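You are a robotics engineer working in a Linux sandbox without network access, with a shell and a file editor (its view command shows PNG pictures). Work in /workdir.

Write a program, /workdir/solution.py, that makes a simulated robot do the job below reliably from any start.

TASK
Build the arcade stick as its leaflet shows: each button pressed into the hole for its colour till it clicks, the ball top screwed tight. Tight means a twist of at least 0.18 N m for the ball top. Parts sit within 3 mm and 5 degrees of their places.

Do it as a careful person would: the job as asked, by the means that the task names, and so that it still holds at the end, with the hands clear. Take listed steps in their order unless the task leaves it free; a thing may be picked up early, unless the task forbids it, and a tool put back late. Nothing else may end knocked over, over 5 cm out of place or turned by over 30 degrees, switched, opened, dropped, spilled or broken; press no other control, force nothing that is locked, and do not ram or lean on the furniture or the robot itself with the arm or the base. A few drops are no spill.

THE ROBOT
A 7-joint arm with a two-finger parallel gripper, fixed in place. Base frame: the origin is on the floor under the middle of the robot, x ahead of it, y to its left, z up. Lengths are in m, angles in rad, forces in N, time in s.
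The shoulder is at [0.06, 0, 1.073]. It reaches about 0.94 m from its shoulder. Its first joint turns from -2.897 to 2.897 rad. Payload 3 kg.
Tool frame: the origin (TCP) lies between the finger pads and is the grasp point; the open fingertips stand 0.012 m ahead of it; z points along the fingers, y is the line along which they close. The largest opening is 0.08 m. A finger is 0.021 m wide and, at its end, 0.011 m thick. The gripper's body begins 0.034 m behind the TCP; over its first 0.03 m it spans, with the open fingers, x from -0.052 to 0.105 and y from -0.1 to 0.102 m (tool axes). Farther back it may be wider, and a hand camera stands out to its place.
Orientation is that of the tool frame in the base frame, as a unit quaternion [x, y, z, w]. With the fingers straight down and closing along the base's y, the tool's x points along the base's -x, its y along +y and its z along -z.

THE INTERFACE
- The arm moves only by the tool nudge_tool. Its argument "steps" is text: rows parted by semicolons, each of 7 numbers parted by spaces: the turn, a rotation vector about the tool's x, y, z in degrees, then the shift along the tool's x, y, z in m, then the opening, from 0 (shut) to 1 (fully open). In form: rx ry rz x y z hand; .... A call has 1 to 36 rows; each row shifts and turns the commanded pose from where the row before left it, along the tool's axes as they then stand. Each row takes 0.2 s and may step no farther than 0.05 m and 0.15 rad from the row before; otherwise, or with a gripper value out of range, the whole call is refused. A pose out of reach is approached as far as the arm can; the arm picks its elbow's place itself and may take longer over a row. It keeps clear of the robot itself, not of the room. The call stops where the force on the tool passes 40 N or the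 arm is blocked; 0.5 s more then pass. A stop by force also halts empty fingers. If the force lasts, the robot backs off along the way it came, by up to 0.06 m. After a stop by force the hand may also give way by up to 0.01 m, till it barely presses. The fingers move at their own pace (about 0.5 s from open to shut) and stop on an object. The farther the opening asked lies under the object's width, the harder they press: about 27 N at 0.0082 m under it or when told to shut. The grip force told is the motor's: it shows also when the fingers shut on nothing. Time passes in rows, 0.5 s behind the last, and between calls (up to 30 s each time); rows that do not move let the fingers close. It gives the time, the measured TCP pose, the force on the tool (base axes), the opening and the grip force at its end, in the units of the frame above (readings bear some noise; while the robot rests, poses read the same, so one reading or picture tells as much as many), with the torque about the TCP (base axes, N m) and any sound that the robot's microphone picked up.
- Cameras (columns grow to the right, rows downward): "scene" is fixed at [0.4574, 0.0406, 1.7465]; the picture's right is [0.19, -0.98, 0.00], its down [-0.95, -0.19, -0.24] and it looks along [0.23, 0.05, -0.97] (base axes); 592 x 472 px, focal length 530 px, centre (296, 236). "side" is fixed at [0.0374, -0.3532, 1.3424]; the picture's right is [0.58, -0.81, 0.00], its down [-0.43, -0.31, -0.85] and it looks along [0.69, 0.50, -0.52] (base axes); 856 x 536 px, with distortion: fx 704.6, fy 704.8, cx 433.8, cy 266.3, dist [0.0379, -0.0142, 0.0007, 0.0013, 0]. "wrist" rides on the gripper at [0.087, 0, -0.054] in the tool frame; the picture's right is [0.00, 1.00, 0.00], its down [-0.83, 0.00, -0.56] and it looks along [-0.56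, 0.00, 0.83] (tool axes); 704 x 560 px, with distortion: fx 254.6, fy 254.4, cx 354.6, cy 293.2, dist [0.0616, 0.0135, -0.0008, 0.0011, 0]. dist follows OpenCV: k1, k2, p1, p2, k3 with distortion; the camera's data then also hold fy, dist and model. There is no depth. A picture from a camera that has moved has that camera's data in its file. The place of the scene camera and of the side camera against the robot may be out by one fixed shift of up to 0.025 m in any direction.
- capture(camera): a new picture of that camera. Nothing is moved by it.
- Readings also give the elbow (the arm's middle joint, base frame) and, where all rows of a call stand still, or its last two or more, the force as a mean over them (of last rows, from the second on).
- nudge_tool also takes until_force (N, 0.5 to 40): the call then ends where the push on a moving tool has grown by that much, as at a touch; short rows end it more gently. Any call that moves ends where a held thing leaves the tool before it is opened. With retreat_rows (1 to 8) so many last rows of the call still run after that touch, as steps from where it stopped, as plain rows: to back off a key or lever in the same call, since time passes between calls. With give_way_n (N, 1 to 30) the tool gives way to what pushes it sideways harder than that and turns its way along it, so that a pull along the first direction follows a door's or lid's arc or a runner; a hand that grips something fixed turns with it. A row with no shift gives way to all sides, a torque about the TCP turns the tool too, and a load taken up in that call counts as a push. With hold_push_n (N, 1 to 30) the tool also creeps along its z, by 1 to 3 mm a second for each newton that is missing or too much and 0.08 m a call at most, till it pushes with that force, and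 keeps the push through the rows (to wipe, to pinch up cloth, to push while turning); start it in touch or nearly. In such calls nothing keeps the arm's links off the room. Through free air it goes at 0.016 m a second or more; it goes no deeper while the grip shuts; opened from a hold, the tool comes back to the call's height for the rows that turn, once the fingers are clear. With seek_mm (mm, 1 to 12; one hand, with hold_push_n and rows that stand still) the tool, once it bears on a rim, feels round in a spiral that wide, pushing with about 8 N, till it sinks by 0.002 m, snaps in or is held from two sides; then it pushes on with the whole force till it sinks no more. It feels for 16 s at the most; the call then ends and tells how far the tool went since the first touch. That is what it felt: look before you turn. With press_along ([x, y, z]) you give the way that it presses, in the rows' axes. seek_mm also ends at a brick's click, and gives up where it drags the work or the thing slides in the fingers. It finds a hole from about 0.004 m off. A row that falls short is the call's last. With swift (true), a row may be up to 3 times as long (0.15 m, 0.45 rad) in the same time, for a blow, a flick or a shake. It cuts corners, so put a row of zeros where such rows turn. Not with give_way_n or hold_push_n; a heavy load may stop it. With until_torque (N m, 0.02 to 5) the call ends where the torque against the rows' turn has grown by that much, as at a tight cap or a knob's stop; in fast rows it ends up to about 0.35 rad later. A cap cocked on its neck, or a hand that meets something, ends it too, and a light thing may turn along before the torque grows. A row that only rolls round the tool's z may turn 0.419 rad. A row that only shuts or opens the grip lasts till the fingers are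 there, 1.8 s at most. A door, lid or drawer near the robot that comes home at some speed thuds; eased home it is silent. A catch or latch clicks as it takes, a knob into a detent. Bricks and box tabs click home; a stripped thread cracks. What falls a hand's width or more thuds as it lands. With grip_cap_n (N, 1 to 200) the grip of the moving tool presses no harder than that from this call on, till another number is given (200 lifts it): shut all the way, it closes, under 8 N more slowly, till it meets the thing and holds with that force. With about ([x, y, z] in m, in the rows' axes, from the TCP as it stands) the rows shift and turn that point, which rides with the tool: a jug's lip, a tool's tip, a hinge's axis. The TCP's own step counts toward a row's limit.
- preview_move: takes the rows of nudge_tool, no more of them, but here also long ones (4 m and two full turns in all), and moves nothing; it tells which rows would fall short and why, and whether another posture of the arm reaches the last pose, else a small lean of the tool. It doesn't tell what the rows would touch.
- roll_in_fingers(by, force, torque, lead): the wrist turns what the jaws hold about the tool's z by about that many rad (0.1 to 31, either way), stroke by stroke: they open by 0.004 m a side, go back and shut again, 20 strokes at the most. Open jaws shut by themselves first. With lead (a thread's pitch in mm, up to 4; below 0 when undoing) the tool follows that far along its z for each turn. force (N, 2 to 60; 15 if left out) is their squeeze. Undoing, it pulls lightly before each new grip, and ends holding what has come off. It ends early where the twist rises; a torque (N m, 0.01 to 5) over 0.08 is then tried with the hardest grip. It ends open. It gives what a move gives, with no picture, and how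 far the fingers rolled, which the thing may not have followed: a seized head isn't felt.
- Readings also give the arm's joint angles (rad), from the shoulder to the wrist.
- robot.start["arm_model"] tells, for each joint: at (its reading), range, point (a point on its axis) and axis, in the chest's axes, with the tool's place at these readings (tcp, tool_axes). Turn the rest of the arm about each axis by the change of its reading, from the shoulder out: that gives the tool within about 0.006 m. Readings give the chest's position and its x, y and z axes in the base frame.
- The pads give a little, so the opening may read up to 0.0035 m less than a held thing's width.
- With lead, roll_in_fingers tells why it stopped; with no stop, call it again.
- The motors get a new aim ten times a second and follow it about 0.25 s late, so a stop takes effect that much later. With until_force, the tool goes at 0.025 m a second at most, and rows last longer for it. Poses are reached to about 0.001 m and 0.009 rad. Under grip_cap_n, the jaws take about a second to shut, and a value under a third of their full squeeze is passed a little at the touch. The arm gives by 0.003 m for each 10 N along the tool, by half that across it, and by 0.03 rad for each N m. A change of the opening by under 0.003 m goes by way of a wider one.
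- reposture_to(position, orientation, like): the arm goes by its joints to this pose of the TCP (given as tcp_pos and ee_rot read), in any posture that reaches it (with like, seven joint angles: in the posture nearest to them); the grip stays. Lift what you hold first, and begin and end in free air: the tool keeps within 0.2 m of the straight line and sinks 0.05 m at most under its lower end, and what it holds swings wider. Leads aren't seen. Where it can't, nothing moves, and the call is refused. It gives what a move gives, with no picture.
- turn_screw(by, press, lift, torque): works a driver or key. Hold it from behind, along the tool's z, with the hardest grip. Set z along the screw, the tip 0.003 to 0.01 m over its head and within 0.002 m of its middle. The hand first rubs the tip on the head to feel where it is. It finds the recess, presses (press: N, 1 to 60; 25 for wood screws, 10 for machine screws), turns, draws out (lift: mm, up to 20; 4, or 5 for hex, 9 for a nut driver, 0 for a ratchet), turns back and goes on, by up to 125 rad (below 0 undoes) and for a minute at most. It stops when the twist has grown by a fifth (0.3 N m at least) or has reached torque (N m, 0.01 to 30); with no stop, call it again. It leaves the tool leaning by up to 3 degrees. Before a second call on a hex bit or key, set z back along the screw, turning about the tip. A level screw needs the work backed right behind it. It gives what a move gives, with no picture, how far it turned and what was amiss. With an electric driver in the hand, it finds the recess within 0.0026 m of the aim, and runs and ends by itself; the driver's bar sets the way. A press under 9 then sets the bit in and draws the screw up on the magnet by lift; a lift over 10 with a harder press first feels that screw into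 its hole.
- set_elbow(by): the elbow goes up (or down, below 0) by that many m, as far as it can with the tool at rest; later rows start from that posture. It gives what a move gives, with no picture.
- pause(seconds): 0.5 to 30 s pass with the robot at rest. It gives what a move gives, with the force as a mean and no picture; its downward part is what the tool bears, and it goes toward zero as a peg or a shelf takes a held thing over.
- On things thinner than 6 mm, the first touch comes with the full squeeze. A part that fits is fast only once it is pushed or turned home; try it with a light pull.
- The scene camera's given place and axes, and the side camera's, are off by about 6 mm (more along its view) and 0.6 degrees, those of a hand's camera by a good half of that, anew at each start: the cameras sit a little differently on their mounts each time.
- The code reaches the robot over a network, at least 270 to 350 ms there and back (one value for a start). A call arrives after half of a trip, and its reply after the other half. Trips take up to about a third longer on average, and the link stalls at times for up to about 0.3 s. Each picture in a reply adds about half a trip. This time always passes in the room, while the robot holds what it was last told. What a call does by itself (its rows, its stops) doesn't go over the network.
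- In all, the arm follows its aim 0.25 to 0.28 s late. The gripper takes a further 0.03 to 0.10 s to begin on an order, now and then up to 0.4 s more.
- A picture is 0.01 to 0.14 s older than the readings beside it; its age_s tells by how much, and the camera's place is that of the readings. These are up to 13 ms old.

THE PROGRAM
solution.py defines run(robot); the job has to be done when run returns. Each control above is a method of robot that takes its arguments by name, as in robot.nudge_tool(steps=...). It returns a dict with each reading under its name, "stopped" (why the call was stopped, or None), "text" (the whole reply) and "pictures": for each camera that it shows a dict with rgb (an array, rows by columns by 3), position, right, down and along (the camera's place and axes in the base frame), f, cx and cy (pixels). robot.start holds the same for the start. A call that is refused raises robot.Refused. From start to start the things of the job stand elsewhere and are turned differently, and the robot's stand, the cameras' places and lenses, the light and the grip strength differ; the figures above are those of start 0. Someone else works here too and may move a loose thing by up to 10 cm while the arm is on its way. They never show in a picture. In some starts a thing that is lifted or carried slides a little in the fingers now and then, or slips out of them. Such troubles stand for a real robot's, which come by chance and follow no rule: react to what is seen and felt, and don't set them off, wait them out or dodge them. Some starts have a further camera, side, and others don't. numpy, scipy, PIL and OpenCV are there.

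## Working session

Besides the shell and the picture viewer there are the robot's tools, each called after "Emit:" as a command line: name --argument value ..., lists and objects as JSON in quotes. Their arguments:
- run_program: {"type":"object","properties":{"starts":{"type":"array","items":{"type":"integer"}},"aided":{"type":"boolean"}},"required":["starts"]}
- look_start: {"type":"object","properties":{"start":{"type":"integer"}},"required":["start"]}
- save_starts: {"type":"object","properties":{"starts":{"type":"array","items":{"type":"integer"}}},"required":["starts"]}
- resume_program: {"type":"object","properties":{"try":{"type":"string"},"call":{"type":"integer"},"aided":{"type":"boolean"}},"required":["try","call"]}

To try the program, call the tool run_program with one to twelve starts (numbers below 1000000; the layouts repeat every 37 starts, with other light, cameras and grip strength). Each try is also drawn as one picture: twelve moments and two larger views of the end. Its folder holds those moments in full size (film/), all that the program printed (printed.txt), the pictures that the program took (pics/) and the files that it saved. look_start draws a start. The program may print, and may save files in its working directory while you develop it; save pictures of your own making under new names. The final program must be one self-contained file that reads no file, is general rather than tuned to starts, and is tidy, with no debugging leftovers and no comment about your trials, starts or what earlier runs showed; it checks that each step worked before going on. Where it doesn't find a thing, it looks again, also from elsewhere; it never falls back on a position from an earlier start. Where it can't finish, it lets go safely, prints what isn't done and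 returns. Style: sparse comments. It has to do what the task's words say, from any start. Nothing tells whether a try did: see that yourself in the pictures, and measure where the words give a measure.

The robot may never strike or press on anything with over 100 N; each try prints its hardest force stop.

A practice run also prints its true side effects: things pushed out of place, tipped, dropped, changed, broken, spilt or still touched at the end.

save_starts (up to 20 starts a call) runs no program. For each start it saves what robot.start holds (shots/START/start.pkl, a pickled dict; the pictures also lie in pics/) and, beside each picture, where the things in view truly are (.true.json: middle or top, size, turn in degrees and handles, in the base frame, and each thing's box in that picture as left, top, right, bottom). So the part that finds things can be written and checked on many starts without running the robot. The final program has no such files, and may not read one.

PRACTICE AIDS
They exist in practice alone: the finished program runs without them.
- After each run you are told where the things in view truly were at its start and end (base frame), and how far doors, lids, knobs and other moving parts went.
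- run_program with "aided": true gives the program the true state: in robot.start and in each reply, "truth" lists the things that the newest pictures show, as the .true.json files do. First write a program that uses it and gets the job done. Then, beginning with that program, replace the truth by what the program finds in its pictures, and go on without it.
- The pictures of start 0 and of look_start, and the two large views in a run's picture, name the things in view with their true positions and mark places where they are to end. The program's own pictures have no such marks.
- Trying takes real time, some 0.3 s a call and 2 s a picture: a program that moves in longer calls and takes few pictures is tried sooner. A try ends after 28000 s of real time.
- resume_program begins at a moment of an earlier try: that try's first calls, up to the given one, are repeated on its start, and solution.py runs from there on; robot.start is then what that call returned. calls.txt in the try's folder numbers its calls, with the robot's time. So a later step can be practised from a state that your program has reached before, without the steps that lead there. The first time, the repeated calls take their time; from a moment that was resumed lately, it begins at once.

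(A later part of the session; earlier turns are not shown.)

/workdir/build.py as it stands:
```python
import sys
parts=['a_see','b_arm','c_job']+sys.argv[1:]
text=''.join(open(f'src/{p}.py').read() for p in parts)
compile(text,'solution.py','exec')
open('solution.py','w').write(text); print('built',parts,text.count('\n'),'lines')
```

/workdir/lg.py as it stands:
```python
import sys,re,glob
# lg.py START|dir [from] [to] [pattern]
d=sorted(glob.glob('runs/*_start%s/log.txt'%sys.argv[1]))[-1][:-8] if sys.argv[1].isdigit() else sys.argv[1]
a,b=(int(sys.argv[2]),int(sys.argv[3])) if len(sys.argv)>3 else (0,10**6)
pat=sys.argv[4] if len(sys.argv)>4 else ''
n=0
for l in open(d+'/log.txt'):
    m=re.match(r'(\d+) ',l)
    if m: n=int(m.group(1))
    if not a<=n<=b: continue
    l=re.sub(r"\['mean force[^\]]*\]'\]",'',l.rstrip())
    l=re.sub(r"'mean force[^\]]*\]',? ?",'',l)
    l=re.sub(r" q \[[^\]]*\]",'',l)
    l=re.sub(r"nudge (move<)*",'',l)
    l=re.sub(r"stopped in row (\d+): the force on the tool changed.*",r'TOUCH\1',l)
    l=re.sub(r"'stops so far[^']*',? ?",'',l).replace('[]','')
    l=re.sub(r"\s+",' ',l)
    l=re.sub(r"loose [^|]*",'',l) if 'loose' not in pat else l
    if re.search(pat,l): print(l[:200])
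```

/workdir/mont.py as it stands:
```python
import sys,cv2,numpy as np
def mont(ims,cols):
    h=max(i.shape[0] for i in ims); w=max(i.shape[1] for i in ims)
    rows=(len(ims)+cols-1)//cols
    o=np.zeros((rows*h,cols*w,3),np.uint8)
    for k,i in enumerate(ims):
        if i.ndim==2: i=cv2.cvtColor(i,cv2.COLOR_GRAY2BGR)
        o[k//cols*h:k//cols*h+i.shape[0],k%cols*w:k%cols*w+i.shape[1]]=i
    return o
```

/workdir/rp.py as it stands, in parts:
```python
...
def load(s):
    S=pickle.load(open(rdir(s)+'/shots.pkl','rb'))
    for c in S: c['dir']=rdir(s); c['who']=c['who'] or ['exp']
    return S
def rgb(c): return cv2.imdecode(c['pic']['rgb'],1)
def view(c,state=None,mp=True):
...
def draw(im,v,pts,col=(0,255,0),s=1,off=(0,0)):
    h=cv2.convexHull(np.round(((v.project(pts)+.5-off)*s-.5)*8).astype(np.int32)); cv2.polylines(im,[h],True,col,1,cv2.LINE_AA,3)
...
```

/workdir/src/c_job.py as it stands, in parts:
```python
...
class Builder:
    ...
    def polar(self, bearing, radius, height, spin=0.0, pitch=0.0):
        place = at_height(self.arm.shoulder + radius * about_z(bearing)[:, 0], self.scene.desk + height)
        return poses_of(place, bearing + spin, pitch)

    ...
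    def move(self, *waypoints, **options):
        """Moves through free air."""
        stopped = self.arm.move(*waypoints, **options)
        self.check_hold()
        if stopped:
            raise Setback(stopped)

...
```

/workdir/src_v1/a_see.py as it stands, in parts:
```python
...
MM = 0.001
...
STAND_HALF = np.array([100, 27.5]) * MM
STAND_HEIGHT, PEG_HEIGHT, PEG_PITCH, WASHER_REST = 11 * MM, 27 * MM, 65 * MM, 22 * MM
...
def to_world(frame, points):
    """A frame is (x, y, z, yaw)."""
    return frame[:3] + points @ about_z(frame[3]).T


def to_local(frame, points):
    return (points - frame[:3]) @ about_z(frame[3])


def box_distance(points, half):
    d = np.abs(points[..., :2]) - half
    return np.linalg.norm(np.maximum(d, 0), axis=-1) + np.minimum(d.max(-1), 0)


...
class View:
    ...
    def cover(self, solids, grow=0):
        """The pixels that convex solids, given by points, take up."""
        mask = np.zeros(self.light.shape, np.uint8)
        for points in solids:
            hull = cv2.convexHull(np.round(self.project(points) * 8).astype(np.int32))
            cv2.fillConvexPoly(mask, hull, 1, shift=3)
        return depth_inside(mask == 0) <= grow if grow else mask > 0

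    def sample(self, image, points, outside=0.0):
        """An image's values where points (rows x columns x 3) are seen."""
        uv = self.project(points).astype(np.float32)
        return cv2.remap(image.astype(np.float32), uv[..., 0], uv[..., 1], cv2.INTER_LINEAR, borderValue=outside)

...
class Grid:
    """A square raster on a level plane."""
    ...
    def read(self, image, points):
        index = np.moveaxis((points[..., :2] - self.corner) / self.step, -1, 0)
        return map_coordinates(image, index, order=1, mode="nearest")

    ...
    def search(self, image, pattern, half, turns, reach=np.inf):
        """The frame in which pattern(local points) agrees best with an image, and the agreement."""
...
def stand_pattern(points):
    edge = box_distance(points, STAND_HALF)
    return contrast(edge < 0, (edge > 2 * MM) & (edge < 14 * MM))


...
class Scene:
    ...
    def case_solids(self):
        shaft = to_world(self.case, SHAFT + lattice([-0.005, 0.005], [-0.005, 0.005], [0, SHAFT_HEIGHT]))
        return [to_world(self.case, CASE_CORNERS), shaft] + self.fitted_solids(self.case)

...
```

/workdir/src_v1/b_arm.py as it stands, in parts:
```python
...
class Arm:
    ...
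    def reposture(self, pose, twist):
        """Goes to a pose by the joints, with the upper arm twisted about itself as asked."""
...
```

```bash
cd /workdir; cp -r src src_051; python lg.py 404 296 334 | cut -c1-200 | grep -v "99 99 99 99 99 99 99"; echo; grep -h "passed its limit" runs/051_*/log.txt | grep -v SETB | awk '{print $3}' | sort | uniq -c;  grep -h "passed its limit" runs/051_*/log.txt | grep -c snap; grep "    case" runs/051_start404/log.txt | awk '{print $3,$4}' | uniq | tr '\n' ';' | cut -c1-900
```

```text
296 pick<pick_upright<bring t1107 rows 2 [632.8 388.5 759.3] F [-0.3, -0.4, 0.4] Mz 0.01 w32.9 
297 pick t1110 rows 7 [633.1 389.5 879.9] F [-0.4, 0.0, 0.5] Mz 0.0 w32.9 
 plan [381.2 171.6 839.9] spin 114 pitch 0 legs 4 gaps [99 96 99 99 86 99 12 32 13 99]
298 line_up t1115 rows 21 [382.7 170. 880.1] F [-0.5, 0.0, -0.2] Mz -0.02 w32.9 
299 LOOK #78 ['line_up', 'start_thread'] cpu235 held ball err[-0.5 1.2 0.5] tilt1
 in hand [0.4 0.7 3.1] believed [-0.8 -0. 2.6]
 case True [458.8 206.3 793.8] [-0.2 1.3] 
 plan [381.6 171.9 839.9] spin 114 pitch 0 legs 4 gaps [99 96 99 99 86 99 12 32 13 99]
300 feel<line_up t1121 rows 14 [381. 170.9 858.7] F [0.6, -0.6, 0.5] Mz -0.02 w32.9 
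301 LOOK #79 ['line_up', 'start_thread'] cpu236 held ball err[-0.5 1.1 0.3] tilt2
 in hand [0.3 0.5 2.9] believed [-0.8 -0. 2.6]
 case True [458.7 206.2 793.8] [-0.3 1.2] 
 plan [381.6 171.7 839.9] spin 114 pitch 0 legs 4 gaps [99 96 99 99 86 99 12 32 13 99]
302 feel<start_thread t1127 rows 33 [381.6 171.6 848.4] F [0.5, 0.6, -0.4] Mz -0.02 w32.9 ["TOUCH19
303 seek<start_thread<bring t1132 rows 2 [380.5 171.2 845.3] F [-0.9, -1.0, 3.9] Mz -0.02 w32.4 ['the tool went since the first touch: [0.0, 0.0, 0.0]', 'stopped in row 2: it sank and bears again, or 
304 LOOK #80 ['start_thread', 'bring'] cpu237 held ball err[-0.7 1.8 0.8] tilt0
 in hand [0.8 1. 3.4] believed [-0.8 -0. 2.6]
305 start_thread<bring<fit t1136 rows 17 [378.7 170.3 843.3] F [-2.0, 3.0, -3.5] Mz 0.02 w32.2 ['stopped in row 15: the force on the tool passed its limit at 54 N (the readings are from after the stop
306 feel<start_thread t1138 rows 13 [378.7 170.4 843.3] F [1.5, -2.7, -0.7] Mz 0.05 w32.2 ["TOUCH1
307 start_thread t1139 rows 3 [378.8 170.4 843.3] F [-6.2, -6.2, 8.5] Mz 0.01 w32.2 
308 roll_ tighten<fit<build t1144 rows 1 [378.8 170.1 830.7] F [-1.7, -0.3, 0.5] Mz 0.03 w32.7 ['stopped: the force on the tool passed its limit at 40 N (the readings are from after the stop); the com
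309 tighten<fit<build t1146 rows 2 [378.8 170.1 830.7] F [-0.2, 0.7, 0.6] Mz -0.02 w50.1 
310 tighten t1148 rows 9 [378.9 170.3 890.9] F [0.1, 0.7, 0.1] Mz 0.02 w50.1 
!!!! SETBACK the force on the tool passed its limit at 40 N (the readings are from after the stop); the commanded pose is now the measured one
311 rise<recover t1150 rows 3 [378.9 170.3 890.8] F [0.6, -0.1, -0.3] Mz 0.01 w50.1 
312 LOOK #81 ['recover', 'fit'] cpu237
 case True [453.9 208. 793.8] [-0.1 1. ] 
313 travel t1156 rows 16 [ 537.9 250.2 1040.8] F [0.0, -0.3, 0.6] Mz 0.01 w50.1 
314 set_e regroup<recover<fit t1157 rows 1 [ 537.9 250.3 1040.8] F [-0.8, 0.0, -0.3] Mz 0.01 w50.1 ['out of reach, approached as far as the arm can: row 1']
315 repos regroup<recover<fit t1160 rows 1 [ 537.8 250.3 1040.8] F [-0.1, -1.1, 0.5] Mz 0.03 w50.1
316 travel t1163 rows 7 [454.3 206.3 979.8] F [-0.4, 0.7, 0.7] Mz 0.0 w50.1 
317 LOOK #82 ['view_from_above', 'look_at_case'] cpu239
 case True [453.9 207.8 793.8] [-0.1 0.8] 
318 travel t1168 rows 13 [454.7 209.1 950.7] F [0.3, -0.9, 0.0] Mz -0.01 w50.1 
319 LOOK #83 ['view_from_above', 'has_strayed'] cpu241
 case True [453.9 207.8 793.8] [-0.1 0.8] 
320 travel t1176 rows 23 [454.2 207.2 951.1] F [-0.6, -0.2, -0.3] Mz 0.0 w50.1 
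321 LOOK #84 ['view_from_above', 'has_strayed'] cpu242
 case True [454.3 208.3 793.8] [0.3 1.3] 
322 travel t1184 rows 23 [454.4 206.8 951.3] F [-0.4, 0.2, 0.0] Mz 0.02 w50.1 
323 LOOK #85 ['view_from_above', 'has_strayed'] cpu244
 case True [454.2 208.4 793.8] [0.2 1.4] 
 STRAY ball [-85.2 -7.3 48.3] [374.7 176.8 842.1] match 0.91 tilt 0 err[-0.3 1.8 0.1] tilt0
 plan [375.6 176.4 930.2] spin 0 pitch 0 legs 4 gaps [99 99 99 99 99 99 97 99 87 99]
324 travel t1196 rows 32 [375. 175.3 931.1] F [-0.7, -0.4, -0.2] Mz -0.01 w50.1 
325 LOOK #86 ['view_from_above', 'is_in_place'] cpu249
 case True [453.9 207.9 793.8] [-0.1 0.9] 
 plan [375.3 175.9 843.3] spin -0 pitch 0 legs 4 gaps [99 99 99 99 90 99 19 35 18 99]
326 tighten t1200 rows 3 [375. 175.3 931.1] F [-0.4, -1.2, 0.4] Mz 0.0 w50.1 
327 feel<tighten t1208 rows 36 [376.4 176.4 865.9] F [0.5, -0.8, -0.4] Mz -0.01 w50.1 
328 feel<tighten t1212 rows 13 [375.3 176.2 842.7] F [0.9, 0.1, 0.0] Mz 0.0 w50.1 
329 roll_ tighten<fit<build t1275 rows 1 [358.3 192.7 843.8] F [0.9, -1.0, -0.5] Mz -0.01 w76.9 ['fingers rolled: 12.846', 'strokes: 6']
330 roll_ tighten<fit<build t1328 rows 1 [355.7 191.8 841.7] F [-0.1, 0.1, -0.9] Mz 0.03 w50.5 ['fingers rolled: 10.21', 'strokes: 6', 'stopped: the twist at the wrist rose to the torque asked for'] t
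331 tighten<fit<build t1329 rows 2 [355.7 191.8 841.7] F [-0.1, 0.5, 0.8] Mz 0.03 w50.5 
332 tighten t1332 rows 8 [357.2 192.5 901.1] F [-0.2, 0.0, -1.4] Mz 0.01 w50.5 
 plan [375.3 175.9 930.2] spin 0 pitch 0 legs 4 gaps [99 99 99 99 99 99 97 99 87 99]
333 travel t1334 rows 5 [373.8 175.3 929.9] F [-1.4, 0.9, -0.1] Mz 0.0 w50.5 
334 LOOK #87 ['view_from_above', 'is_in_place'] cpu251
 case True [437.3 216.1 793.8] [-0.7 1.1] 

      5 let_go<insert<bring
      5 move<feel<press_home
     12 seek<insert<bring
      1 start_thread<bring<fit
      1 tighten<fit<build
5
[459.6 204.3;[459.7 204.7;[459.7 204.5;[459.9 204.6;[459.5 204.6;[459.5 204.7;[459.7 204.6;[459.8 204.3;[459.7 204.8;[459.9 204.7;[459.4 204.3;[459.2 204.3;[459.4 204.7;[459.3 204.6;[459.3 204.4;[459.6 204.9;[459.4 204.5;[459.8 205.3;[459.5 204.5;[459.5 204.4;[459.6 204.1;[459.6 204.4;[459.3 204.5;[459.8 204.3;[459.7 204.1;[459.5 204.4;[459.4 204.7;[459.4 204.6;[459.3 204.6;[459.4 204.7;[458.6 205.9;[458.7 206.;[458.6 206.2;[458.3 206.1;[458.4 206.;[458.8 206.3;[458.7 206.2;[453.9 208.;[453.9 207.8;[454.3 208.3;[454.2 208.4;[453.9 207.9;[437.3 216.1;
```

```bash
cd /workdir && python lg.py 392 246 257 | cut -c1-200; echo; grep -c NOPLAN runs/051_start400/log.txt; awk '/^[0-9]+ /{print $3}' runs/051_start400/log.txt | sed 's/move<//' | sort | uniq -c | sort -rn | head -14
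```

```text
246 travel t922 rows 20 [604.7 564.2 840. ] F [-0.6, 0.0, -0.9] Mz 0.0 w0.0 
247 LOOK #68 ['examine', 'close_in'] cpu201
 plan [562.4 639.2 778.5] spin -112 pitch 50 legs 4 gaps [ 8 99 99 40 20 39 99 99 99 6]
248 close_in t928 rows 12 [562.1 638.4 881.3] F [-0.1, -0.3, 0.6] Mz 0.01 w44.1 
249 LOOK #69 ['close_in', 'pick'] cpu203
 case False [381.4 223.9 794.6] [-0.6 0.9] | near orange [562.4 639.2 765. ] err[ 0.4 0.2 12. ] tilt0
 plan [562.4 639.2 778.5] spin -112 pitch 50 legs 4 gaps [ 8 99 99 40 20 39 99 99 99 7]
250 feel<close_in t939 rows 36 [561.3 640.6 816.3] F [0.3, 0.3, -0.1] Mz -0.04 w44.1 
251 feel<close_in t941 rows 6 [563.3 639.5 809.1] F [-0.8, -0.3, -0.3] Mz -0.01 w44.1 
252 LOOK #70 ['close_in', 'pick'] cpu206
 case False [381.4 223.9 794.6] [-0.6 0.9] | near orange [562.4 639.2 765. ] err[ 0.4 0.2 12. ] tilt0
 plan [562.4 639.2 778.5] spin -112 pitch 50 legs 4 gaps [ 8 99 99 40 20 39 99 99 99 7]
253 straddle<close_in t950 rows 24 [563.1 639.1 778.6] F [0.6, -0.5, 0.1] Mz -0.01 w44.1 
254 pick<pick_upright<bring t952 rows 2 [563.2 639.1 779. ] F [0.0, 0.6, 0.6] Mz 0.01 w22.6 
255 pick<pick_upright<bring t953 rows 2 [563.3 638.9 778.1] F [0.0, 0.2, 0.2] Mz -0.02 w43.8 
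!!!! SETBACK the fingers missed the part
256 rise<recover t956 rows 9 [561.2 639.3 882.5] F [0.5, 0.2, 0.1] Mz 0.03 w43.8 
257 LOOK #71 ['recover', 'fit'] cpu209
 case False [381.4 223.9 794.6] [-0.6 0.9] | near orange [562.3 640.6 765. ] err[-0.7 0.6 12. ] tilt0
 plan [ 503. 308.7 1041. ] spin 0 pitch 0 legs 4 gaps [99 99 99 99 99 99 99 99 99 99]

22
     36 feel<close_in
     26 move<travel
     26 move<close_in
     18 move<press_home
     13 straddle<close_in
     13 pick<pick_upright<bring
     13 move<pick
     13 feel<line_up
     12 move<line_up
     12 feel<insert
     11 move<insert
     11 let_go<insert<bring
      9 feel<press_home
      7 calibrate<build
```

```bash
cd /workdir && grep "^30[3-8] \|^329 \|^330 " runs/051_start404/log.txt | cut -c1-520; echo; python lg.py 392 225 247 | cut -c1-200 | grep -v "99 99 99 99 99 99 99"; python - <<'EOF'
from rp import *
S=load(392)
last=None
for i,c in enumerate(S):
    s=c['state']['stand']
    if s is not None and (last is None or np.abs(s-last).max()>.004): print(i,c['who'],s*[1000,1000,1000,57.3]); last=s
EOF
grep -n "def locate_stand" -A48 src/a_see.py; grep -n "def floor_under" -A10 src/a_see.py
```

```text
303 nudge seek<start_thread<bring t1132 rows 2 [380.5 171.2 845.3] F [-0.9, -1.0, 3.9] Mz -0.02 w32.4 q [-1.20 0.43 1.49 2.77 -0.93 0.54 -1.34] ['mean force: [-0.23, -0.03, 2.67]', 'the tool went since the first touch: [0.0, 0.0, 0.0]', 'stopped in row 2: it sank and bears again, or is held from two sides; the commanded pose is now the measured one'] stopped in row 2: it sank and bears again, or is held from two sides; the commanded pose is now the measured one
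304 LOOK #80 ['start_thread', 'bring'] cpu237 held ball err[-0.7  1.8  0.8] tilt0
305 nudge start_thread<bring<fit t1136 rows 17 [378.7 170.3 843.3] F [-2.0, 3.0, -3.5] Mz 0.02 w32.2 q [-1.36 0.06 1.80 2.84 -0.22 0.33 0.85] ['stopped in row 15: the force on the tool passed its limit at 54 N (the readings are from after the stop); the commanded pose is now the measured one'] stopped in row 15: the force on the tool passed its limit at 54 N (the readings are from after the stop); the commanded pose is now the measured one
306 nudge move<feel<start_thread t1138 rows 13 [378.7 170.4 843.3] F [1.5, -2.7, -0.7] Mz 0.05 w32.2 q [-1.36 0.06 1.80 2.84 -0.21 0.33 0.84] ["stopped in row 1: the force on the tool changed by as much as was asked; the commanded pose now lies on the row's line, as far along as the tool got"] stopped in row 1: the force on the tool changed by as much as was asked; the commanded pose now lies on the row's line, as far along as the tool got
307 nudge move<move<start_thread t1139 rows 3 [378.8 170.4 843.3] F [-6.2, -6.2, 8.5] Mz 0.01 w32.2 q [-1.35 0.06 1.80 2.84 -0.20 0.33 0.83] ['mean force: [-4.91, -4.65, 6.92]'] 
308 roll_ tighten<fit<build t1144 rows 1 [378.8 170.1 830.7] F [-1.7, -0.3, 0.5] Mz 0.03 w32.7 q [-1.31 -0.13 1.91 2.83 0.46 0.30 1.09] ['stopped: the force on the tool passed its limit at 40 N (the readings are from after the stop); the commanded pose is now the measured one', 'fingers rolled: 0.698', 'strokes: 1'] the force on the tool passed its limit at 40 N (the readings are from after the stop); the commanded pose is now the measured one
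329 roll_ tighten<fit<build t1275 rows 1 [358.3 192.7 843.8] F [0.9, -1.0, -0.5] Mz -0.01 w76.9 q [-0.28 -0.05 0.89 2.86 0.10 0.33 0.28] ['mean force: [-0.22, -0.18, -1.33]', 'fingers rolled: 12.846', 'strokes: 6'] 
330 roll_ tighten<fit<build t1328 rows 1 [355.7 191.8 841.7] F [-0.1, 0.1, -0.9] Mz 0.03 w50.5 q [-0.33 -0.04 0.93 2.86 0.10 0.34 0.21] ['mean force: [0.24, -0.14, -0.15]', 'fingers rolled: 10.21', 'strokes: 6', 'stopped: the twist at the wrist rose to the torque asked for'] the twist at the wrist rose to the torque asked for

225 close_in t846 rows 14 [501.4 618.4 879.7] F [-0.8, -0.1, 0.0] Mz 0.0 w43.9 
226 LOOK #64 ['close_in', 'pick'] cpu191
 case False [383.8 222.4 794.6] [ 1.8 -0.6] | near teal [500.9 618.7 754. ] err[-0.1 0.7 1. ] tilt0
 plan [500.9 618.7 767.5] spin 13 pitch -10 legs 4 gaps [10 99 99 99 11 16 99 99 99 4]
227 feel<close_in t858 rows 36 [500.7 619.9 816.9] F [-0.1, 0.3, -0.5] Mz 0.01 w43.9 
228 feel<close_in t861 rows 11 [500.7 619.1 797.3] F [-0.1, 0.0, 0.7] Mz -0.01 w43.9 
229 LOOK #65 ['close_in', 'pick'] cpu194
 case False [383.8 222.4 794.6] [ 1.8 -0.6] | near teal [500.9 618.7 754. ] err[-0.1 0.7 1. ] tilt0
 plan [500.9 618.7 767.5] spin 13 pitch -10 legs 4 gaps [10 99 99 99 11 16 99 99 99 4]
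230 straddle<close_in t869 rows 23 [501.3 618.2 768.1] F [-0.2, -0.1, 0.0] Mz 0.01 w43.9 
231 pick<pick_upright<bring t871 rows 2 [501.4 618.2 768.3] F [-0.1, -0.2, -0.4] Mz -0.04 w31.8 
232 pick t873 rows 6 [501.5 619.4 880. ] F [0.4, 0.6, -0.3] Mz 0.02 w31.8 
 plan [365.1 157.6 816.9] spin 18 pitch -10 legs 4 gaps [99 65 99 99 61 99 3 6 85 99]
233 line_up t879 rows 20 [363.1 156. 882.6] F [-0.9, -1.0, -0.2] Mz 0.06 w31.8 
234 LOOK #66 ['line_up', 'insert'] cpu198 held teal err[0.2 0.4 1.4] tilt0
 in hand [ 3. -0.2 15.4] believed [ 2.3 0. 14.1]
 case True [381.4 223.8 794.6] [-0.6 0.8] 
 plan [362.6 159. 816.9] spin 17 pitch -10 legs 4 gaps [99 65 99 99 61 99 3 6 85 99]
235 feel<line_up t888 rows 30 [362.1 158.4 828.9] F [0.4, -0.2, 0.3] Mz 0.02 w31.8 
236 LOOK #67 ['line_up', 'insert'] cpu199 held teal err[-0.1 1. 0.5] tilt1
 in hand [ 3. -0.8 14.4] believed [ 2.3 0. 14.1]
 case True [381.4 223.9 794.6] [-0.6 0.9] 
 plan [362.7 159.1 816.9] spin 17 pitch -10 legs 4 gaps [99 65 99 99 61 99 3 6 85 99]
237 feel<insert t894 rows 16 [363.7 158.5 816.7] F [-0.7, -0.2, -0.7] Mz -0.01 w31.8 
238 let_go<insert<bring t895 rows 2 [363.7 158.5 816.8] F [-0.5, 0.7, 0.7] Mz 0.0 w37.7 
239 insert t897 rows 5 [363.6 158.6 836.7] F [0.9, -1.2, -0.7] Mz 0.02 w37.7 
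 plan [362.9 159.3 818.6] spin 55 pitch 0 legs 4 gaps [99 82 99 99 64 99 8 10 95 99]
240 press_home t901 rows 13 [363.8 159. 834.8] F [-0.2, -0.6, -0.4] Mz 0.01 w0.0 
241 feel<press_home t907 rows 34 [361.9 158.7 814.2] F [-1.5, 0.4, 1.0] Mz 0.02 w0.0 ['heard: snap', "TOUCH24
242 press_home t908 rows 4 [362.6 158.9 845. ] F [0.3, 0.1, 1.1] Mz 0.0 w0.0 
243 travel t912 rows 14 [ 503.6 310. 1041.3] F [0.0, -0.7, -0.7] Mz 0.02 w0.0 
244 set_e regroup<pick<pick_upright t914 rows 1 [ 503.5 310. 1041.3] F [0.0, 0.2, 0.3] Mz -0.01 w0.0 ['out of reach, approached as far as the arm can: row 1']
245 repos regroup<pick<pick_upright t916 rows 1 [ 503.6 309.9 1041.1] F [0.2, -0.1, -0.6] Mz 0.01 w0.0
 plan [605.3 564.5 841. ] spin -106 pitch 0 legs 4 gaps [28 99 99 53 86 81 99 99 99 63]
246 travel t922 rows 20 [604.7 564.2 840. ] F [-0.6, 0.0, -0.9] Mz 0.0 w0.0 
247 LOOK #68 ['examine', 'close_in'] cpu201
 plan [562.4 639.2 778.5] spin -112 pitch 50 legs 4 gaps [ 8 99 99 40 20 39 99 99 99 6]
12 ['view_from_above', 'tour'] [562.4 485.1 752.   91. ]
13 ['view_from_above', 'tour'] [565.6 491.1 752.   91. ]
19 ['line_up', 'insert'] [565.6 476.1 752.   87. ]
20 ['line_up', 'insert'] [560.  488.4 752.   89. ]
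31 ['view_from_above', 'has_strayed'] [565.7 401.4 752.   93. ]
32 ['view_from_above', 'has_strayed'] [563.  485.3 752.   91. ]
49 ['close_in', 'pick'] [568.9 488.6 752.   89. ]
53 ['close_in', 'pick'] [568.8 560.4 752.   89. ]
55 ['line_up', 'insert'] [560.  476.3 752.   91. ]
57 ['close_in', 'pick'] [562.5 557.4 752.   87. ]
74 ['view_from_above', 'has_strayed'] [566.4 408.7 752.   93. ]
92 ['close_in', 'pick'] [566.5 492.8 752.   91. ]
96 ['close_in', 'pick'] [563.5 486.9 752.   91. ]
762:    def locate_stand(self, view):
763-        grid = Grid(self.case, self.desk + STAND_HEIGHT, 0.55, 3 * MM)
764-        usable = view.wood & ~view.hand & ~view.cover(self.case_solids(), 4)
765-        tint = np.clip((-view.chroma[..., 1] - 0.5 * view.chroma[..., 0] - 0.13) / 0.13, 0, 1)
766-        image = view.sample((2 * tint - 1) * usable, grid.points)
767-        frame, score = grid.search(image, stand_pattern, 0.12, np.radians(np.arange(0, 180, 6)))
768-        before = -1 if self.stand is None else (image * stand_pattern(to_local(self.stand, grid.points))).sum()
769-        if score > max(0.7, before + 0.1):
770-            self.stand = frame
771-
772-    def update(self, view, held=None):
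773-        """Takes in a picture; tells whether the case could be measured in it."""
774-        case_seen = self.locate_case(view, held)
775-        self.locate_stand(view)
776-        self.hide_known(view, held)
777-        found = self.detect(view)
778-        for ball in [part for part in found if part.kind == "ball"]:
779-            self.follow_ball(view, ball)
780-        for old in self.loose:
781-            new = next((part for part in found if distance(part.centre, old.centre) < 18 * MM), None)
782-            if new is not None:
783-                found[found.index(new)] = self.merge(view, old, new)
784-            elif self.count_loose(old.kind) and not self.is_gone(view, old):
785-                found.append(old)
786-        self.loose = found
787-        return case_seen
788-
789-    def lose(self, kind):
790-        """Notes that a part may have fallen any way up."""
791-        if kind == "ball":
792-            self.ball_axis, self.ball_evidence = UP, 0.33
793-        elif kind != "washer":
794-            self.may_lie.add(kind)
795-
796-    def follow_ball(self, view, ball):
797-        evidence, axis = ball_hole(view, ball, [part for part in self.loose if part.kind != "ball"])
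798-        if evidence > self.ball_evidence:
799-            self.ball_axis, self.ball_evidence = axis, evidence
800-
801-    def merge(self, view, old, new):
802-        """What to believe of two sightings at nearly one place."""
803-        old.blur += 0.1 * MM
804-        if old.kind == new.kind and old.stands == new.stands and distance(old.centre, new.centre) < old.blur + new.blur:
805-            confirmed, sharper = old.confirmed or old.sight @ new.sight < 0.975, min(old, new, key=lambda part: part.blur)
806-            sharper.sight, sharper.picture, sharper.confirmed = old.sight, old.picture, confirmed
807-            return sharper
808-        unmoved = old.kind == new.kind and old.blur < 1.5 * MM and distance(old.centre, new.centre) < 5 * MM
809-        still_fits = unmoved or self.agreement(view, old) > new.match - 0.2
810-        return old if old.confirmed and old.blur < new.blur and still_fits else new
592:    def floor_under(self, point, kind=None):
593-        """The height at which a part of this kind rests at this place."""
594-        if box_distance(to_local(self.case, point), PANEL_HALF) < 0:
595-            return self.case[2]
596-        if self.stand is not None and box_distance(to_local(self.stand, point), STAND_HALF) < 0:
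597-            on_peg = kind == "washer" and distance(point, self.stand) < 28 * MM
598-            return self.desk + (WASHER_REST if on_peg else STAND_HEIGHT)
599-        return self.desk
600-
601-    def hole_outlines(self):
602-        return [to_world(self.case, hole + np.c_[r * circle(24), np.zeros(24)]) for hole, r in zip(HOLES, HOLE_RADII)]
```

```bash
cd /workdir && cat > t11.py <<'EOF'
import glob,re,numpy as np
rows=[]
for f in sorted(glob.glob('runs/0[3-5]*_start*/log.txt')):
    L=[l for l in open(f) if re.match(r'\d+ (nudge|roll_|repos|set_e)',l)]
    P=lambda l:np.array(re.search(r'rows \d+ \[([^\]]*)\]',l)[1].split(),float)
    Q=lambda l:re.search(r' q \[([^\]]*)\]',l)[1]
    idx=[i for i,l in enumerate(L) if ' roll_ ' in l]
    if not idx: continue
    a,b=P(L[idx[0]-1]),P(L[idx[-1]])
    st=[re.search(r'limit at (\d+)',l)[1] for l in L if 'passed its limit' in l and ('start_thread' in l or 'tighten' in l)]
    rows.append((np.hypot(a[0]-60,a[1]),f[5:18],np.linalg.norm((b-a)[:2]),(b-a)[2],len(idx),Q(L[idx[0]-1]),st))
for r in sorted(rows):
    if r[0]<400 or r[2]>4 or r[6]: print('r %.0f %s moved %.1f dz %.1f n%d q[%s] %s'%r)
print(len(rows),np.median([r[2] for r in rows]))
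EOF
python t11.py; cat > t12.py <<'EOF'
from rp import *
for d in sorted(glob.glob('runs/04[4]_start*')+glob.glob('runs/051_start*')):
    S=load(d); T=None; errs=[]
    for c in S:
        t=[a for a in c['truth'] or [] if a['name']=='peg stand']
        if t: T=t[0]
        s=c['state']['stand']
        if s is not None and T: errs.append(np.linalg.norm(s[:2]-T['centre'][:2])*1000)
    errs=np.array(errs or [0]); print(d[5:],len(errs),'median %.0f max %.0f  n>20mm: %d'%(np.median(errs),errs.max(),(errs>20).sum()),end=' | ')
EOF
python t12.py; grep -n "def stand_pattern" -A8 src/a_see.py; grep -n "    def search" -A24 src/a_see.py | head -40; grep -n "self.wood\b" src/a_see.py
```

```text
r 330 033_start230/ moved 1.0 dz -3.3 n2 q[-0.64 -0.18 1.17 2.92 0.54 0.34 0.64] []
r 351 033_start238/ moved 10.0 dz -1.0 n2 q[-0.66 -0.08 1.09 2.88 0.22 0.31 0.86] ['40']
r 353 044_start386/ moved 1.1 dz -3.5 n2 q[-0.01 -0.06 0.39 2.88 0.07 0.32 0.97] []
r 355 035_start127/ moved 9.0 dz -2.9 n2 q[-1.64 0.09 1.93 2.86 -0.26 0.33 0.93] []
r 356 039_start179/ moved 14.0 dz -5.0 n2 q[-0.20 -0.13 1.40 2.84 0.41 0.36 0.81] ['41']
r 361 051_start404/ moved 31.5 dz -1.6 n3 q[-1.35 0.06 1.80 2.84 -0.20 0.33 0.83] ['54', '40']
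r 364 035_start34/l moved 0.2 dz -4.1 n2 q[0.31 -0.01 0.18 2.84 -0.00 0.31 1.01] []
r 370 044_start383/ moved 1.2 dz -4.5 n2 q[-0.10 -0.01 0.54 2.82 0.01 0.33 1.06] ['40']
r 371 039_start161/ moved 0.7 dz -5.0 n2 q[-0.15 -0.00 0.58 2.81 0.00 0.33 1.07] []
r 379 051_start398/ moved 0.4 dz -3.3 n2 q[-1.66 0.02 0.55 2.79 -0.04 0.34 1.02] []
r 445 039_start149/ moved 1.1 dz -3.8 n2 q[0.14 0.17 0.26 2.58 -0.12 0.40 1.15] ['40']
60 0.7280109889280377
044_start370 57 median 4 max 12  n>20mm: 0 | 044_start372 77 median 5 max 13  n>20mm: 0 | 044_start373 64 median 7 max 16  n>20mm: 0 | 044_start376 61 median 6 max 11  n>20mm: 0 | 044_start377 121 median 5 max 10  n>20mm: 0 | 044_start379 62 median 4 max 18  n>20mm: 0 | 044_start380 91 median 9 max 34  n>20mm: 5 | 044_start382 1 median 0 max 0  n>20mm: 0 | 044_start383 67 median 5 max 12  n>20mm: 0 | 044_start385 95 median 4 max 7  n>20mm: 0 | 044_start386 98 median 6 max 14  n>20mm: 0 | 044_start388 61 median 7 max 34  n>20mm: 2 | 051_start1117 68 median 7 max 12  n>20mm: 0 | 051_start389 60 median 4 max 6  n>20mm: 0 | 051_start391 65 median 6 max 11  n>20mm: 0 | 051_start392 90 median 8 max 89  n>20mm: 38 | 051_start394 65 median 9 max 48  n>20mm: 7 | 051_start395 60 median 8 max 15  n>20mm: 0 | 051_start397 65 median 6 max 10  n>20mm: 0 | 051_start398 57 median 7 max 38  n>20mm: 5 | 051_start400 96 median 5 max 20  n>20mm: 0 | 051_start403 65 median 4 max 16  n>20mm: 0 | 051_start404 76 median 7 max 16  n>20mm: 0 | 051_start406 82 median 8 max 15  n>20mm: 0 | 353:def stand_pattern(points):
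354-    edge = box_distance(points, STAND_HALF)
355-    return contrast(edge < 0, (edge > 2 * MM) & (edge < 14 * MM))
356-
357-
358-def trace_edges(view, case, chosen, reach):
359-    """Where the chosen panel edges are in a picture, searching reach metres to both sides."""
360-    start = view.project(to_world(case, EDGE_POINTS[chosen]))
361-    span = view.project(to_world(case, EDGE_POINTS[chosen] + reach * EDGE_NORMALS[chosen])) - start
323:    def search(self, image, pattern, half, turns, reach=np.inf):
324-        """The frame in which pattern(local points) agrees best with an image, and the agreement."""
325-        offsets = Grid((0, 0), 0, np.ceil(half / self.step) * self.step, self.step).points
326-        margin = len(offsets) // 2
327-        padded = np.pad(image.astype(np.float32), margin)
328-        too_far = np.linalg.norm(self.points - self.points.mean((0, 1)), axis=-1) > reach
329-
330-        def attempt(yaw):
331-            scores = cv2.matchTemplate(padded, pattern(offsets @ about_z(yaw)).astype(np.float32), cv2.TM_CCORR)
332-            scores[too_far] = -1
333-            return float(scores.max()), np.append(self.points[np.unravel_index(scores.argmax(), scores.shape)], yaw)
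334-
335-        _, frame = max(map(attempt, turns), key=lambda found: found[0])
336-        score, frame = max(map(attempt, frame[3] + np.radians(np.arange(-4, 5))), key=lambda found: found[0])
337-        return frame, score
338-
339-
340-def contrast(inside, outside):
341-    return inside / inside.sum() - outside / outside.sum()
342-
343-
344-def panel_pattern(points):
345-    x, y = points[..., 0], points[..., 1]
346-    marks = (np.linalg.norm(points[..., None, :] - HOLES, axis=-1) < HOLE_RADII).any(-1)
347-    for left, right, top, bottom in STRIPES:
--
539:    def search_case(self, view, hidden, free=(0, 1, 3)):
540-        z = self.desk + CASE_HEIGHT
541-        height = view.position[2] - z
542-        grid = Grid(view.position + view.axes[:, 2] * min(height, 0.3), z, min(0.25 + height, 0.6), 4 * MM)
543-        frame, _ = grid.search(view.whites(grid, hidden), panel_pattern, 0.19, np.radians(np.arange(0, 360, 6)))
544-        return self.fit_case(view, frame, hidden, free)
545-
546-    def locate_case(self, view, held=None):
547-        """Follows the case, which may have been moved. Tells whether it could be measured."""
548-        hidden = view.hand | view.cover([held.points] if held else [], 4)
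549-        case, share, _ = self.fit_case(view, self.case, hidden)
550-        self.case_in_doubt = False
551-        if share < 0.8:
552-            grid = Grid(self.case, self.case[2], 0.3, 4 * MM)
235:        self.wood = np.linalg.norm(self.chroma - 1.25 * WOOD, axis=2) < 0.17
236:        self.level = np.percentile(self.light[self.wood], 70) if self.wood.mean() > 0.02 else np.median(self.light)
237:        self.wood &= self.light > 0.25 * self.level
```

```bash
cd /workdir && for s in 051_start404:290:329 ; do IFS=: read d a b <<< $s; awk -v a=$a -v b=$b '$1>=a&&$1<=b&&/ q \[/' runs/$d/log.txt | sed -E 's/^([0-9]+) [a-z_]+ (move<)?([a-z_]*).* (q \[[^]]*\]).*/\1 \3 \4/' | cut -c1-70; done; cat > t13.py <<'EOF'
from rp import *
S=load(392); ims=[]
for i in (30,52,56,73):
    c=S[i]; sc,v=view(c); T=[a for a in c['truth'] if a['name']=='peg stand']
    grid = Grid(sc.case, sc.desk + STAND_HEIGHT, 0.55, 3 * MM)
    usable = v.wood & ~v.hand & ~v.cover(sc.case_solids(), 4)
    tint = np.clip((-v.chroma[..., 1] - 0.5 * v.chroma[..., 0] - 0.13) / 0.13, 0, 1)
    image = v.sample((2 * tint - 1) * usable, grid.points)
    frame, score = grid.search(image, stand_pattern, 0.12, np.radians(np.arange(0, 180, 6)))
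    before=(image * stand_pattern(to_local(sc.stand, grid.points))).sum()
    print(i,frame,score,before)
    im=np.ascontiguousarray(rgb(c)[...,::-1]); t=cv2.cvtColor((((2*tint-1)*usable+1)*127).astype(np.uint8),cv2.COLOR_GRAY2BGR)
    box=np.array([[1,1,0],[1,-1,0],[-1,-1,0],[-1,1,0]])*np.r_[STAND_HALF,0]
    for x in (im,t):
        draw(x,v,to_world(frame,box),(0,0,255)); draw(x,v,to_world(sc.stand,box))
    ims+=[im,t]
cv2.imwrite('v/a.png',cv2.resize(mont(ims,4),None,fx=.55,fy=.55,interpolation=cv2.INTER_AREA))
EOF
python t13.py
```

```text
290 move q [0.05 0.80 0.67 1.58 -0.57 0.97 0.44]
292 feel q [0.08 0.90 0.62 1.58 -0.63 0.87 0.47]
293 feel q [0.11 0.94 0.59 1.56 -0.66 0.84 0.48]
295 straddle q [0.13 1.00 0.56 1.53 -0.67 0.81 0.48]
296 pick q [0.13 1.00 0.56 1.54 -0.67 0.81 0.48]
297 move q [0.05 0.79 0.68 1.59 -0.57 0.97 0.44]
298 move q [-1.43 0.52 1.74 2.77 -0.90 0.67 -1.37]
300 feel q [-1.31 0.45 1.61 2.77 -0.92 0.59 -1.35]
302 feel q [-1.22 0.43 1.51 2.77 -0.93 0.55 -1.35]
303 seek q [-1.20 0.43 1.49 2.77 -0.93 0.54 -1.34]
305 start_thread q [-1.36 0.06 1.80 2.84 -0.22 0.33 0.85]
306 feel q [-1.36 0.06 1.80 2.84 -0.21 0.33 0.84]
307 move q [-1.35 0.06 1.80 2.84 -0.20 0.33 0.83]
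308 tighten q [-1.31 -0.13 1.91 2.83 0.46 0.30 1.09]
309 tighten q [-1.31 -0.13 1.91 2.83 0.46 0.30 1.10]
310 move q [-0.50 -0.36 1.12 2.81 0.62 0.59 0.99]
311 rise q [-0.50 -0.36 1.12 2.81 0.62 0.59 0.99]
313 move q [-0.51 0.01 0.99 2.15 -0.01 0.99 0.00]
314 regroup q [-0.51 0.01 0.99 2.15 -0.01 0.99 0.00]
315 regroup q [-0.51 0.01 0.99 2.15 -0.01 0.99 0.00]
316 move q [-0.41 -0.27 0.90 2.52 0.29 0.82 -0.22]
318 move q [-0.63 -0.26 1.14 2.54 0.35 0.74 0.80]
320 move q [-0.29 -0.16 0.78 2.54 0.17 0.72 -1.18]
322 move q [-0.08 -0.14 0.57 2.55 0.11 0.71 -3.23]
324 move q [-0.39 -0.53 1.00 2.79 0.65 0.77 -0.47]
326 move q [-0.39 -0.53 1.00 2.79 0.65 0.77 -0.47]
327 feel q [-0.62 -0.25 1.26 2.82 0.56 0.46 -0.39]
328 feel q [-0.92 -0.12 1.52 2.83 0.38 0.34 -0.27]
329 tighten q [-0.28 -0.05 0.89 2.86 0.10 0.33 0.28]
30 [0.6 0.4 0.8 1.6] 0.6899070739746094 0.5841675980986826
52 [0.6 0.6 0.8 1.6] 0.7287906408309937 0.5417740916791002
56 [0.6 0.6 0.8 1.5] 0.8289203643798828 0.5347066549038855
73 [0.6 0.5 0.8 1.6] 0.7178970575332642 0.13439111419015967
```

View /workdir/v/a.png

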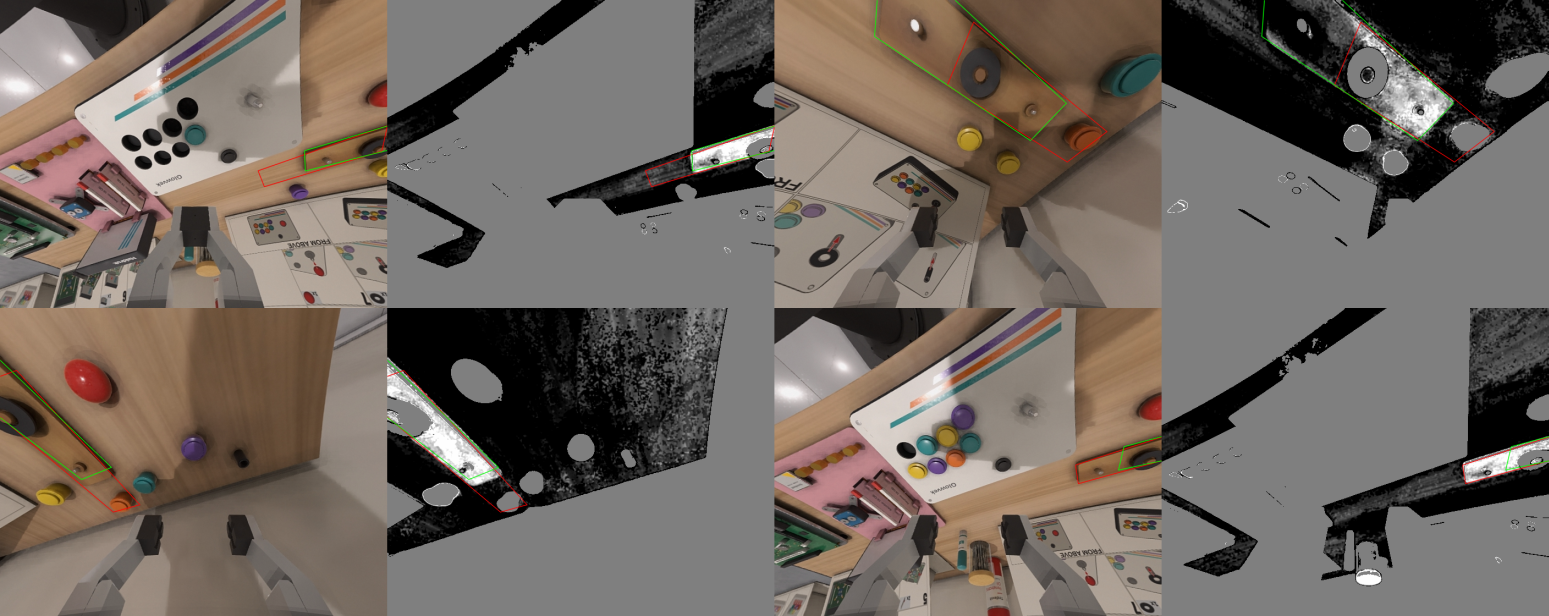

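```bash
cd /workdir && cat > t14.py <<'EOF'
from rp import *
runs=sorted(glob.glob('runs/044_start*')+glob.glob('runs/051_start*'))[int(sys.argv[1])::2]
def pat(w):
    def f(points):
        edge = box_distance(points, STAND_HALF); i,o=edge<0,(edge>2*MM)&(edge<14*MM)
        return i/i.sum()-w*o/o.sum()
    return f
out={}
for d in runs:
    if '382' in d: continue
    S=load(d); T=None; rows=[]
    for k,c in enumerate(S[:95]):
        if c['who'][0] in ('find_case','calibrate','examine','start_thread'): continue
        t=[a for a in c['truth'] or [] if a['name']=='peg stand']
        if t: T=t[0]
        sc,v=view(c,dict(c['state'],**({k2:S[12]['state'][k2] for k2 in ('correction','white')})),mp=False)
        grid = Grid(sc.case, sc.desk + STAND_HEIGHT, 0.55, 3 * MM)
        usable = v.wood & ~v.hand & ~v.cover(sc.case_solids(), 4)
        tint = np.clip((-v.chroma[..., 1] - 0.5 * v.chroma[..., 0] - 0.13) / 0.13, 0, 1)
        image = v.sample((2 * tint - 1) * usable, grid.points)
        res={w:grid.search(image, pat(w), 0.12, np.radians(np.arange(0, 180, 6))) for w in (1,.6)}
        rows.append((k,T,res,cv2.imencode('.png',(image*15+15.5).astype(np.uint8))[1],sc.case.copy(),sc.desk))
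    out[d]=rows
    pickle.dump(out,open('/tmp/stand%s.pkl'%sys.argv[1],'wb'))
EOF
(OMP_NUM_THREADS=1 python t14.py 0 > /tmp/s0.log 2>&1 &) ; (OMP_NUM_THREADS=1 python t14.py 1 > /tmp/s1.log 2>&1 &) ; cat > t15.py <<'EOF'
import glob,re,numpy as np
n=0;bad=0
for f in sorted(glob.glob('runs/04*_start*/log.txt')+glob.glob('runs/05*_start*/log.txt')):
    L=[l for l in open(f) if re.match(r'\d+ (nudge|roll_|repos|set_e)',l)]
    Q=lambda l:np.array(re.search(r' q \[([^\]]*)\]',l)[1].split(),float)
    for i,l in enumerate(L):
        if ' repos ' in l and 'work_for' not in l:
            a,b=Q(L[i-1]),Q(l); n+=1
            if abs(b[2])>.3: bad+=1; print(f[5:18],l.split()[0],a[:4],b[:4],re.search(r'\] \[(.*)|$',l.split(' q ')[1])[0][:100]) if bad<25 else 0
print(n,bad)
EOF
python t15.py; grep "^315 " runs/051_start404/log.txt
```

```text
041_start183/ 48 [ 0.02  0.01 -0.35  2.14] [ 0.02  0.01 -0.35  2.14] 
041_start183/ 58 [ 0.17  0.01 -0.51  2.14] [ 0.17  0.01 -0.51  2.14] 
041_start183/ 67 [ 0.14  0.02 -0.47  2.14] [ 0.14  0.02 -0.47  2.14] 
041_start183/ 78 [ 0.29  0.01 -0.63  2.14] [ 0.29  0.01 -0.63  2.14] 
041_start183/ 87 [ 0.26  0.01 -0.59  2.14] [ 0.26  0.01 -0.59  2.14] 
041_start183/ 98 [ 0.41  0.01 -0.75  2.15] [ 0.41  0.01 -0.75  2.15] 
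041_start183/ 111 [ 0.39  0.01 -0.73  2.14] [ 0.39  0.01 -0.73  2.14] 
041_start183/ 122 [ 0.58  0.01 -0.92  2.14] [ 0.58  0.01 -0.92  2.14] 
041_start183/ 132 [ 0.52  0.02 -0.86  2.14] [ 0.1   0.01 -0.44  2.14] 
041_start183/ 142 [ 0.25  0.01 -0.59  2.14] [ 0.25  0.01 -0.59  2.14] 
041_start183/ 154 [ 0.23  0.01 -0.56  2.15] [ 0.23  0.01 -0.56  2.15] 
041_start183/ 165 [ 0.37  0.01 -0.71  2.15] [ 0.37  0.01 -0.71  2.15] 
044_start370/ 55 [-0.65  0.01  0.46  2.13] [-0.65  0.01  0.46  2.13] 
044_start372/ 250 [0.4  0.01 0.35 2.14] [0.4  0.01 0.35 2.14] 
044_start373/ 97 [ 1.07  0.01 -0.78  2.14] [ 1.07  0.01 -0.78  2.14] 
044_start373/ 156 [ 1.95 -0.08 -1.64  2.14] [ 1.    0.01 -0.7   2.15] 
044_start373/ 274 [-0.24  0.01  0.53  2.14] [-0.24  0.01  0.53  2.14] 
044_start376/ 205 [-1.71 -0.01  2.39  2.14] [-1.7  -0.01  2.39  2.14] 
044_start376/ 226 [-1.08 -0.03  1.76  2.15] [-0.47  0.02  1.16  2.15] 
044_start376/ 247 [-0.62  0.03  1.31  2.14] [0.15 0.01 0.53 2.14] 
044_start376/ 266 [-0.35  0.02  1.04  2.14] [-0.07  0.01  0.76  2.14] 
044_start377/ 109 [-0.03  0.02  0.87  2.14] [-0.03  0.02  0.87  2.14] 
044_start377/ 130 [-0.15  0.02  1.    2.14] [0.13 0.02 0.71 2.14] 
044_start377/ 140 [0.17 0.01 0.67 2.14] [0.17 0.01 0.67 2.14] 
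106 96
315 repos regroup<recover<fit t1160 rows 1 [ 537.8  250.3 1040.8] F [-0.1, -1.1, 0.5] Mz 0.03 w50.1 q [-0.51 0.01 0.99 2.15 -0.01 0.99 0.00]  
```

```bash
cd /workdir && cat > src/exp4.py <<'EOF'

def build(b):
    sc, arm = b.scene, b.arm
    def q(tag): print(tag, ' '.join('%.2f' % v for v in arm.joints), arm.position * 1000)
    az = np.radians(28.)
    def twist(n, sign=1):
        for _ in range(n):
            for r, s in ((.62, 0), (.62, 2.6), (.37, 2.6), (.37, 0))[::sign]: arm.move(b.polar(az, r, .24, s))
    arm.move(b.polar(az, .45, .3))
    for n, sign in ((1, 1), (2, -1), (3, 1)):
        twist(n, sign); arm.move(b.polar(az, .54, .3)); arm.read(b.robot.set_elbow(by=.3)); q('perch')
        arm.reposture(b.polar(az, .44, .3), 0.); q(' repos')
    for t in (.7, -.7, 0):
        arm.move(b.polar(az, .54, .3)); arm.reposture(b.polar(az, .44, .3), t); q('twist %.1f' % t)
    for n, sign, r in ((1, 1, .36), (2, -1, .36), (2, 1, .41)):
        twist(n, sign); arm.move(b.polar(az, r, .24, 2.)); q('high')
        arm.read(b.robot.set_elbow(by=.3)); q(' elbow')
        arm.move(b.polar(az, r, .125, 2.)); q(' down'); arm.move(b.polar(az, r, .24, 2.))
Builder.build = build
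EOF
python build.py dbg exp4
```

```text
built ['a_see', 'b_arm', 'c_job', 'dbg', 'exp4'] 2010 lines
```

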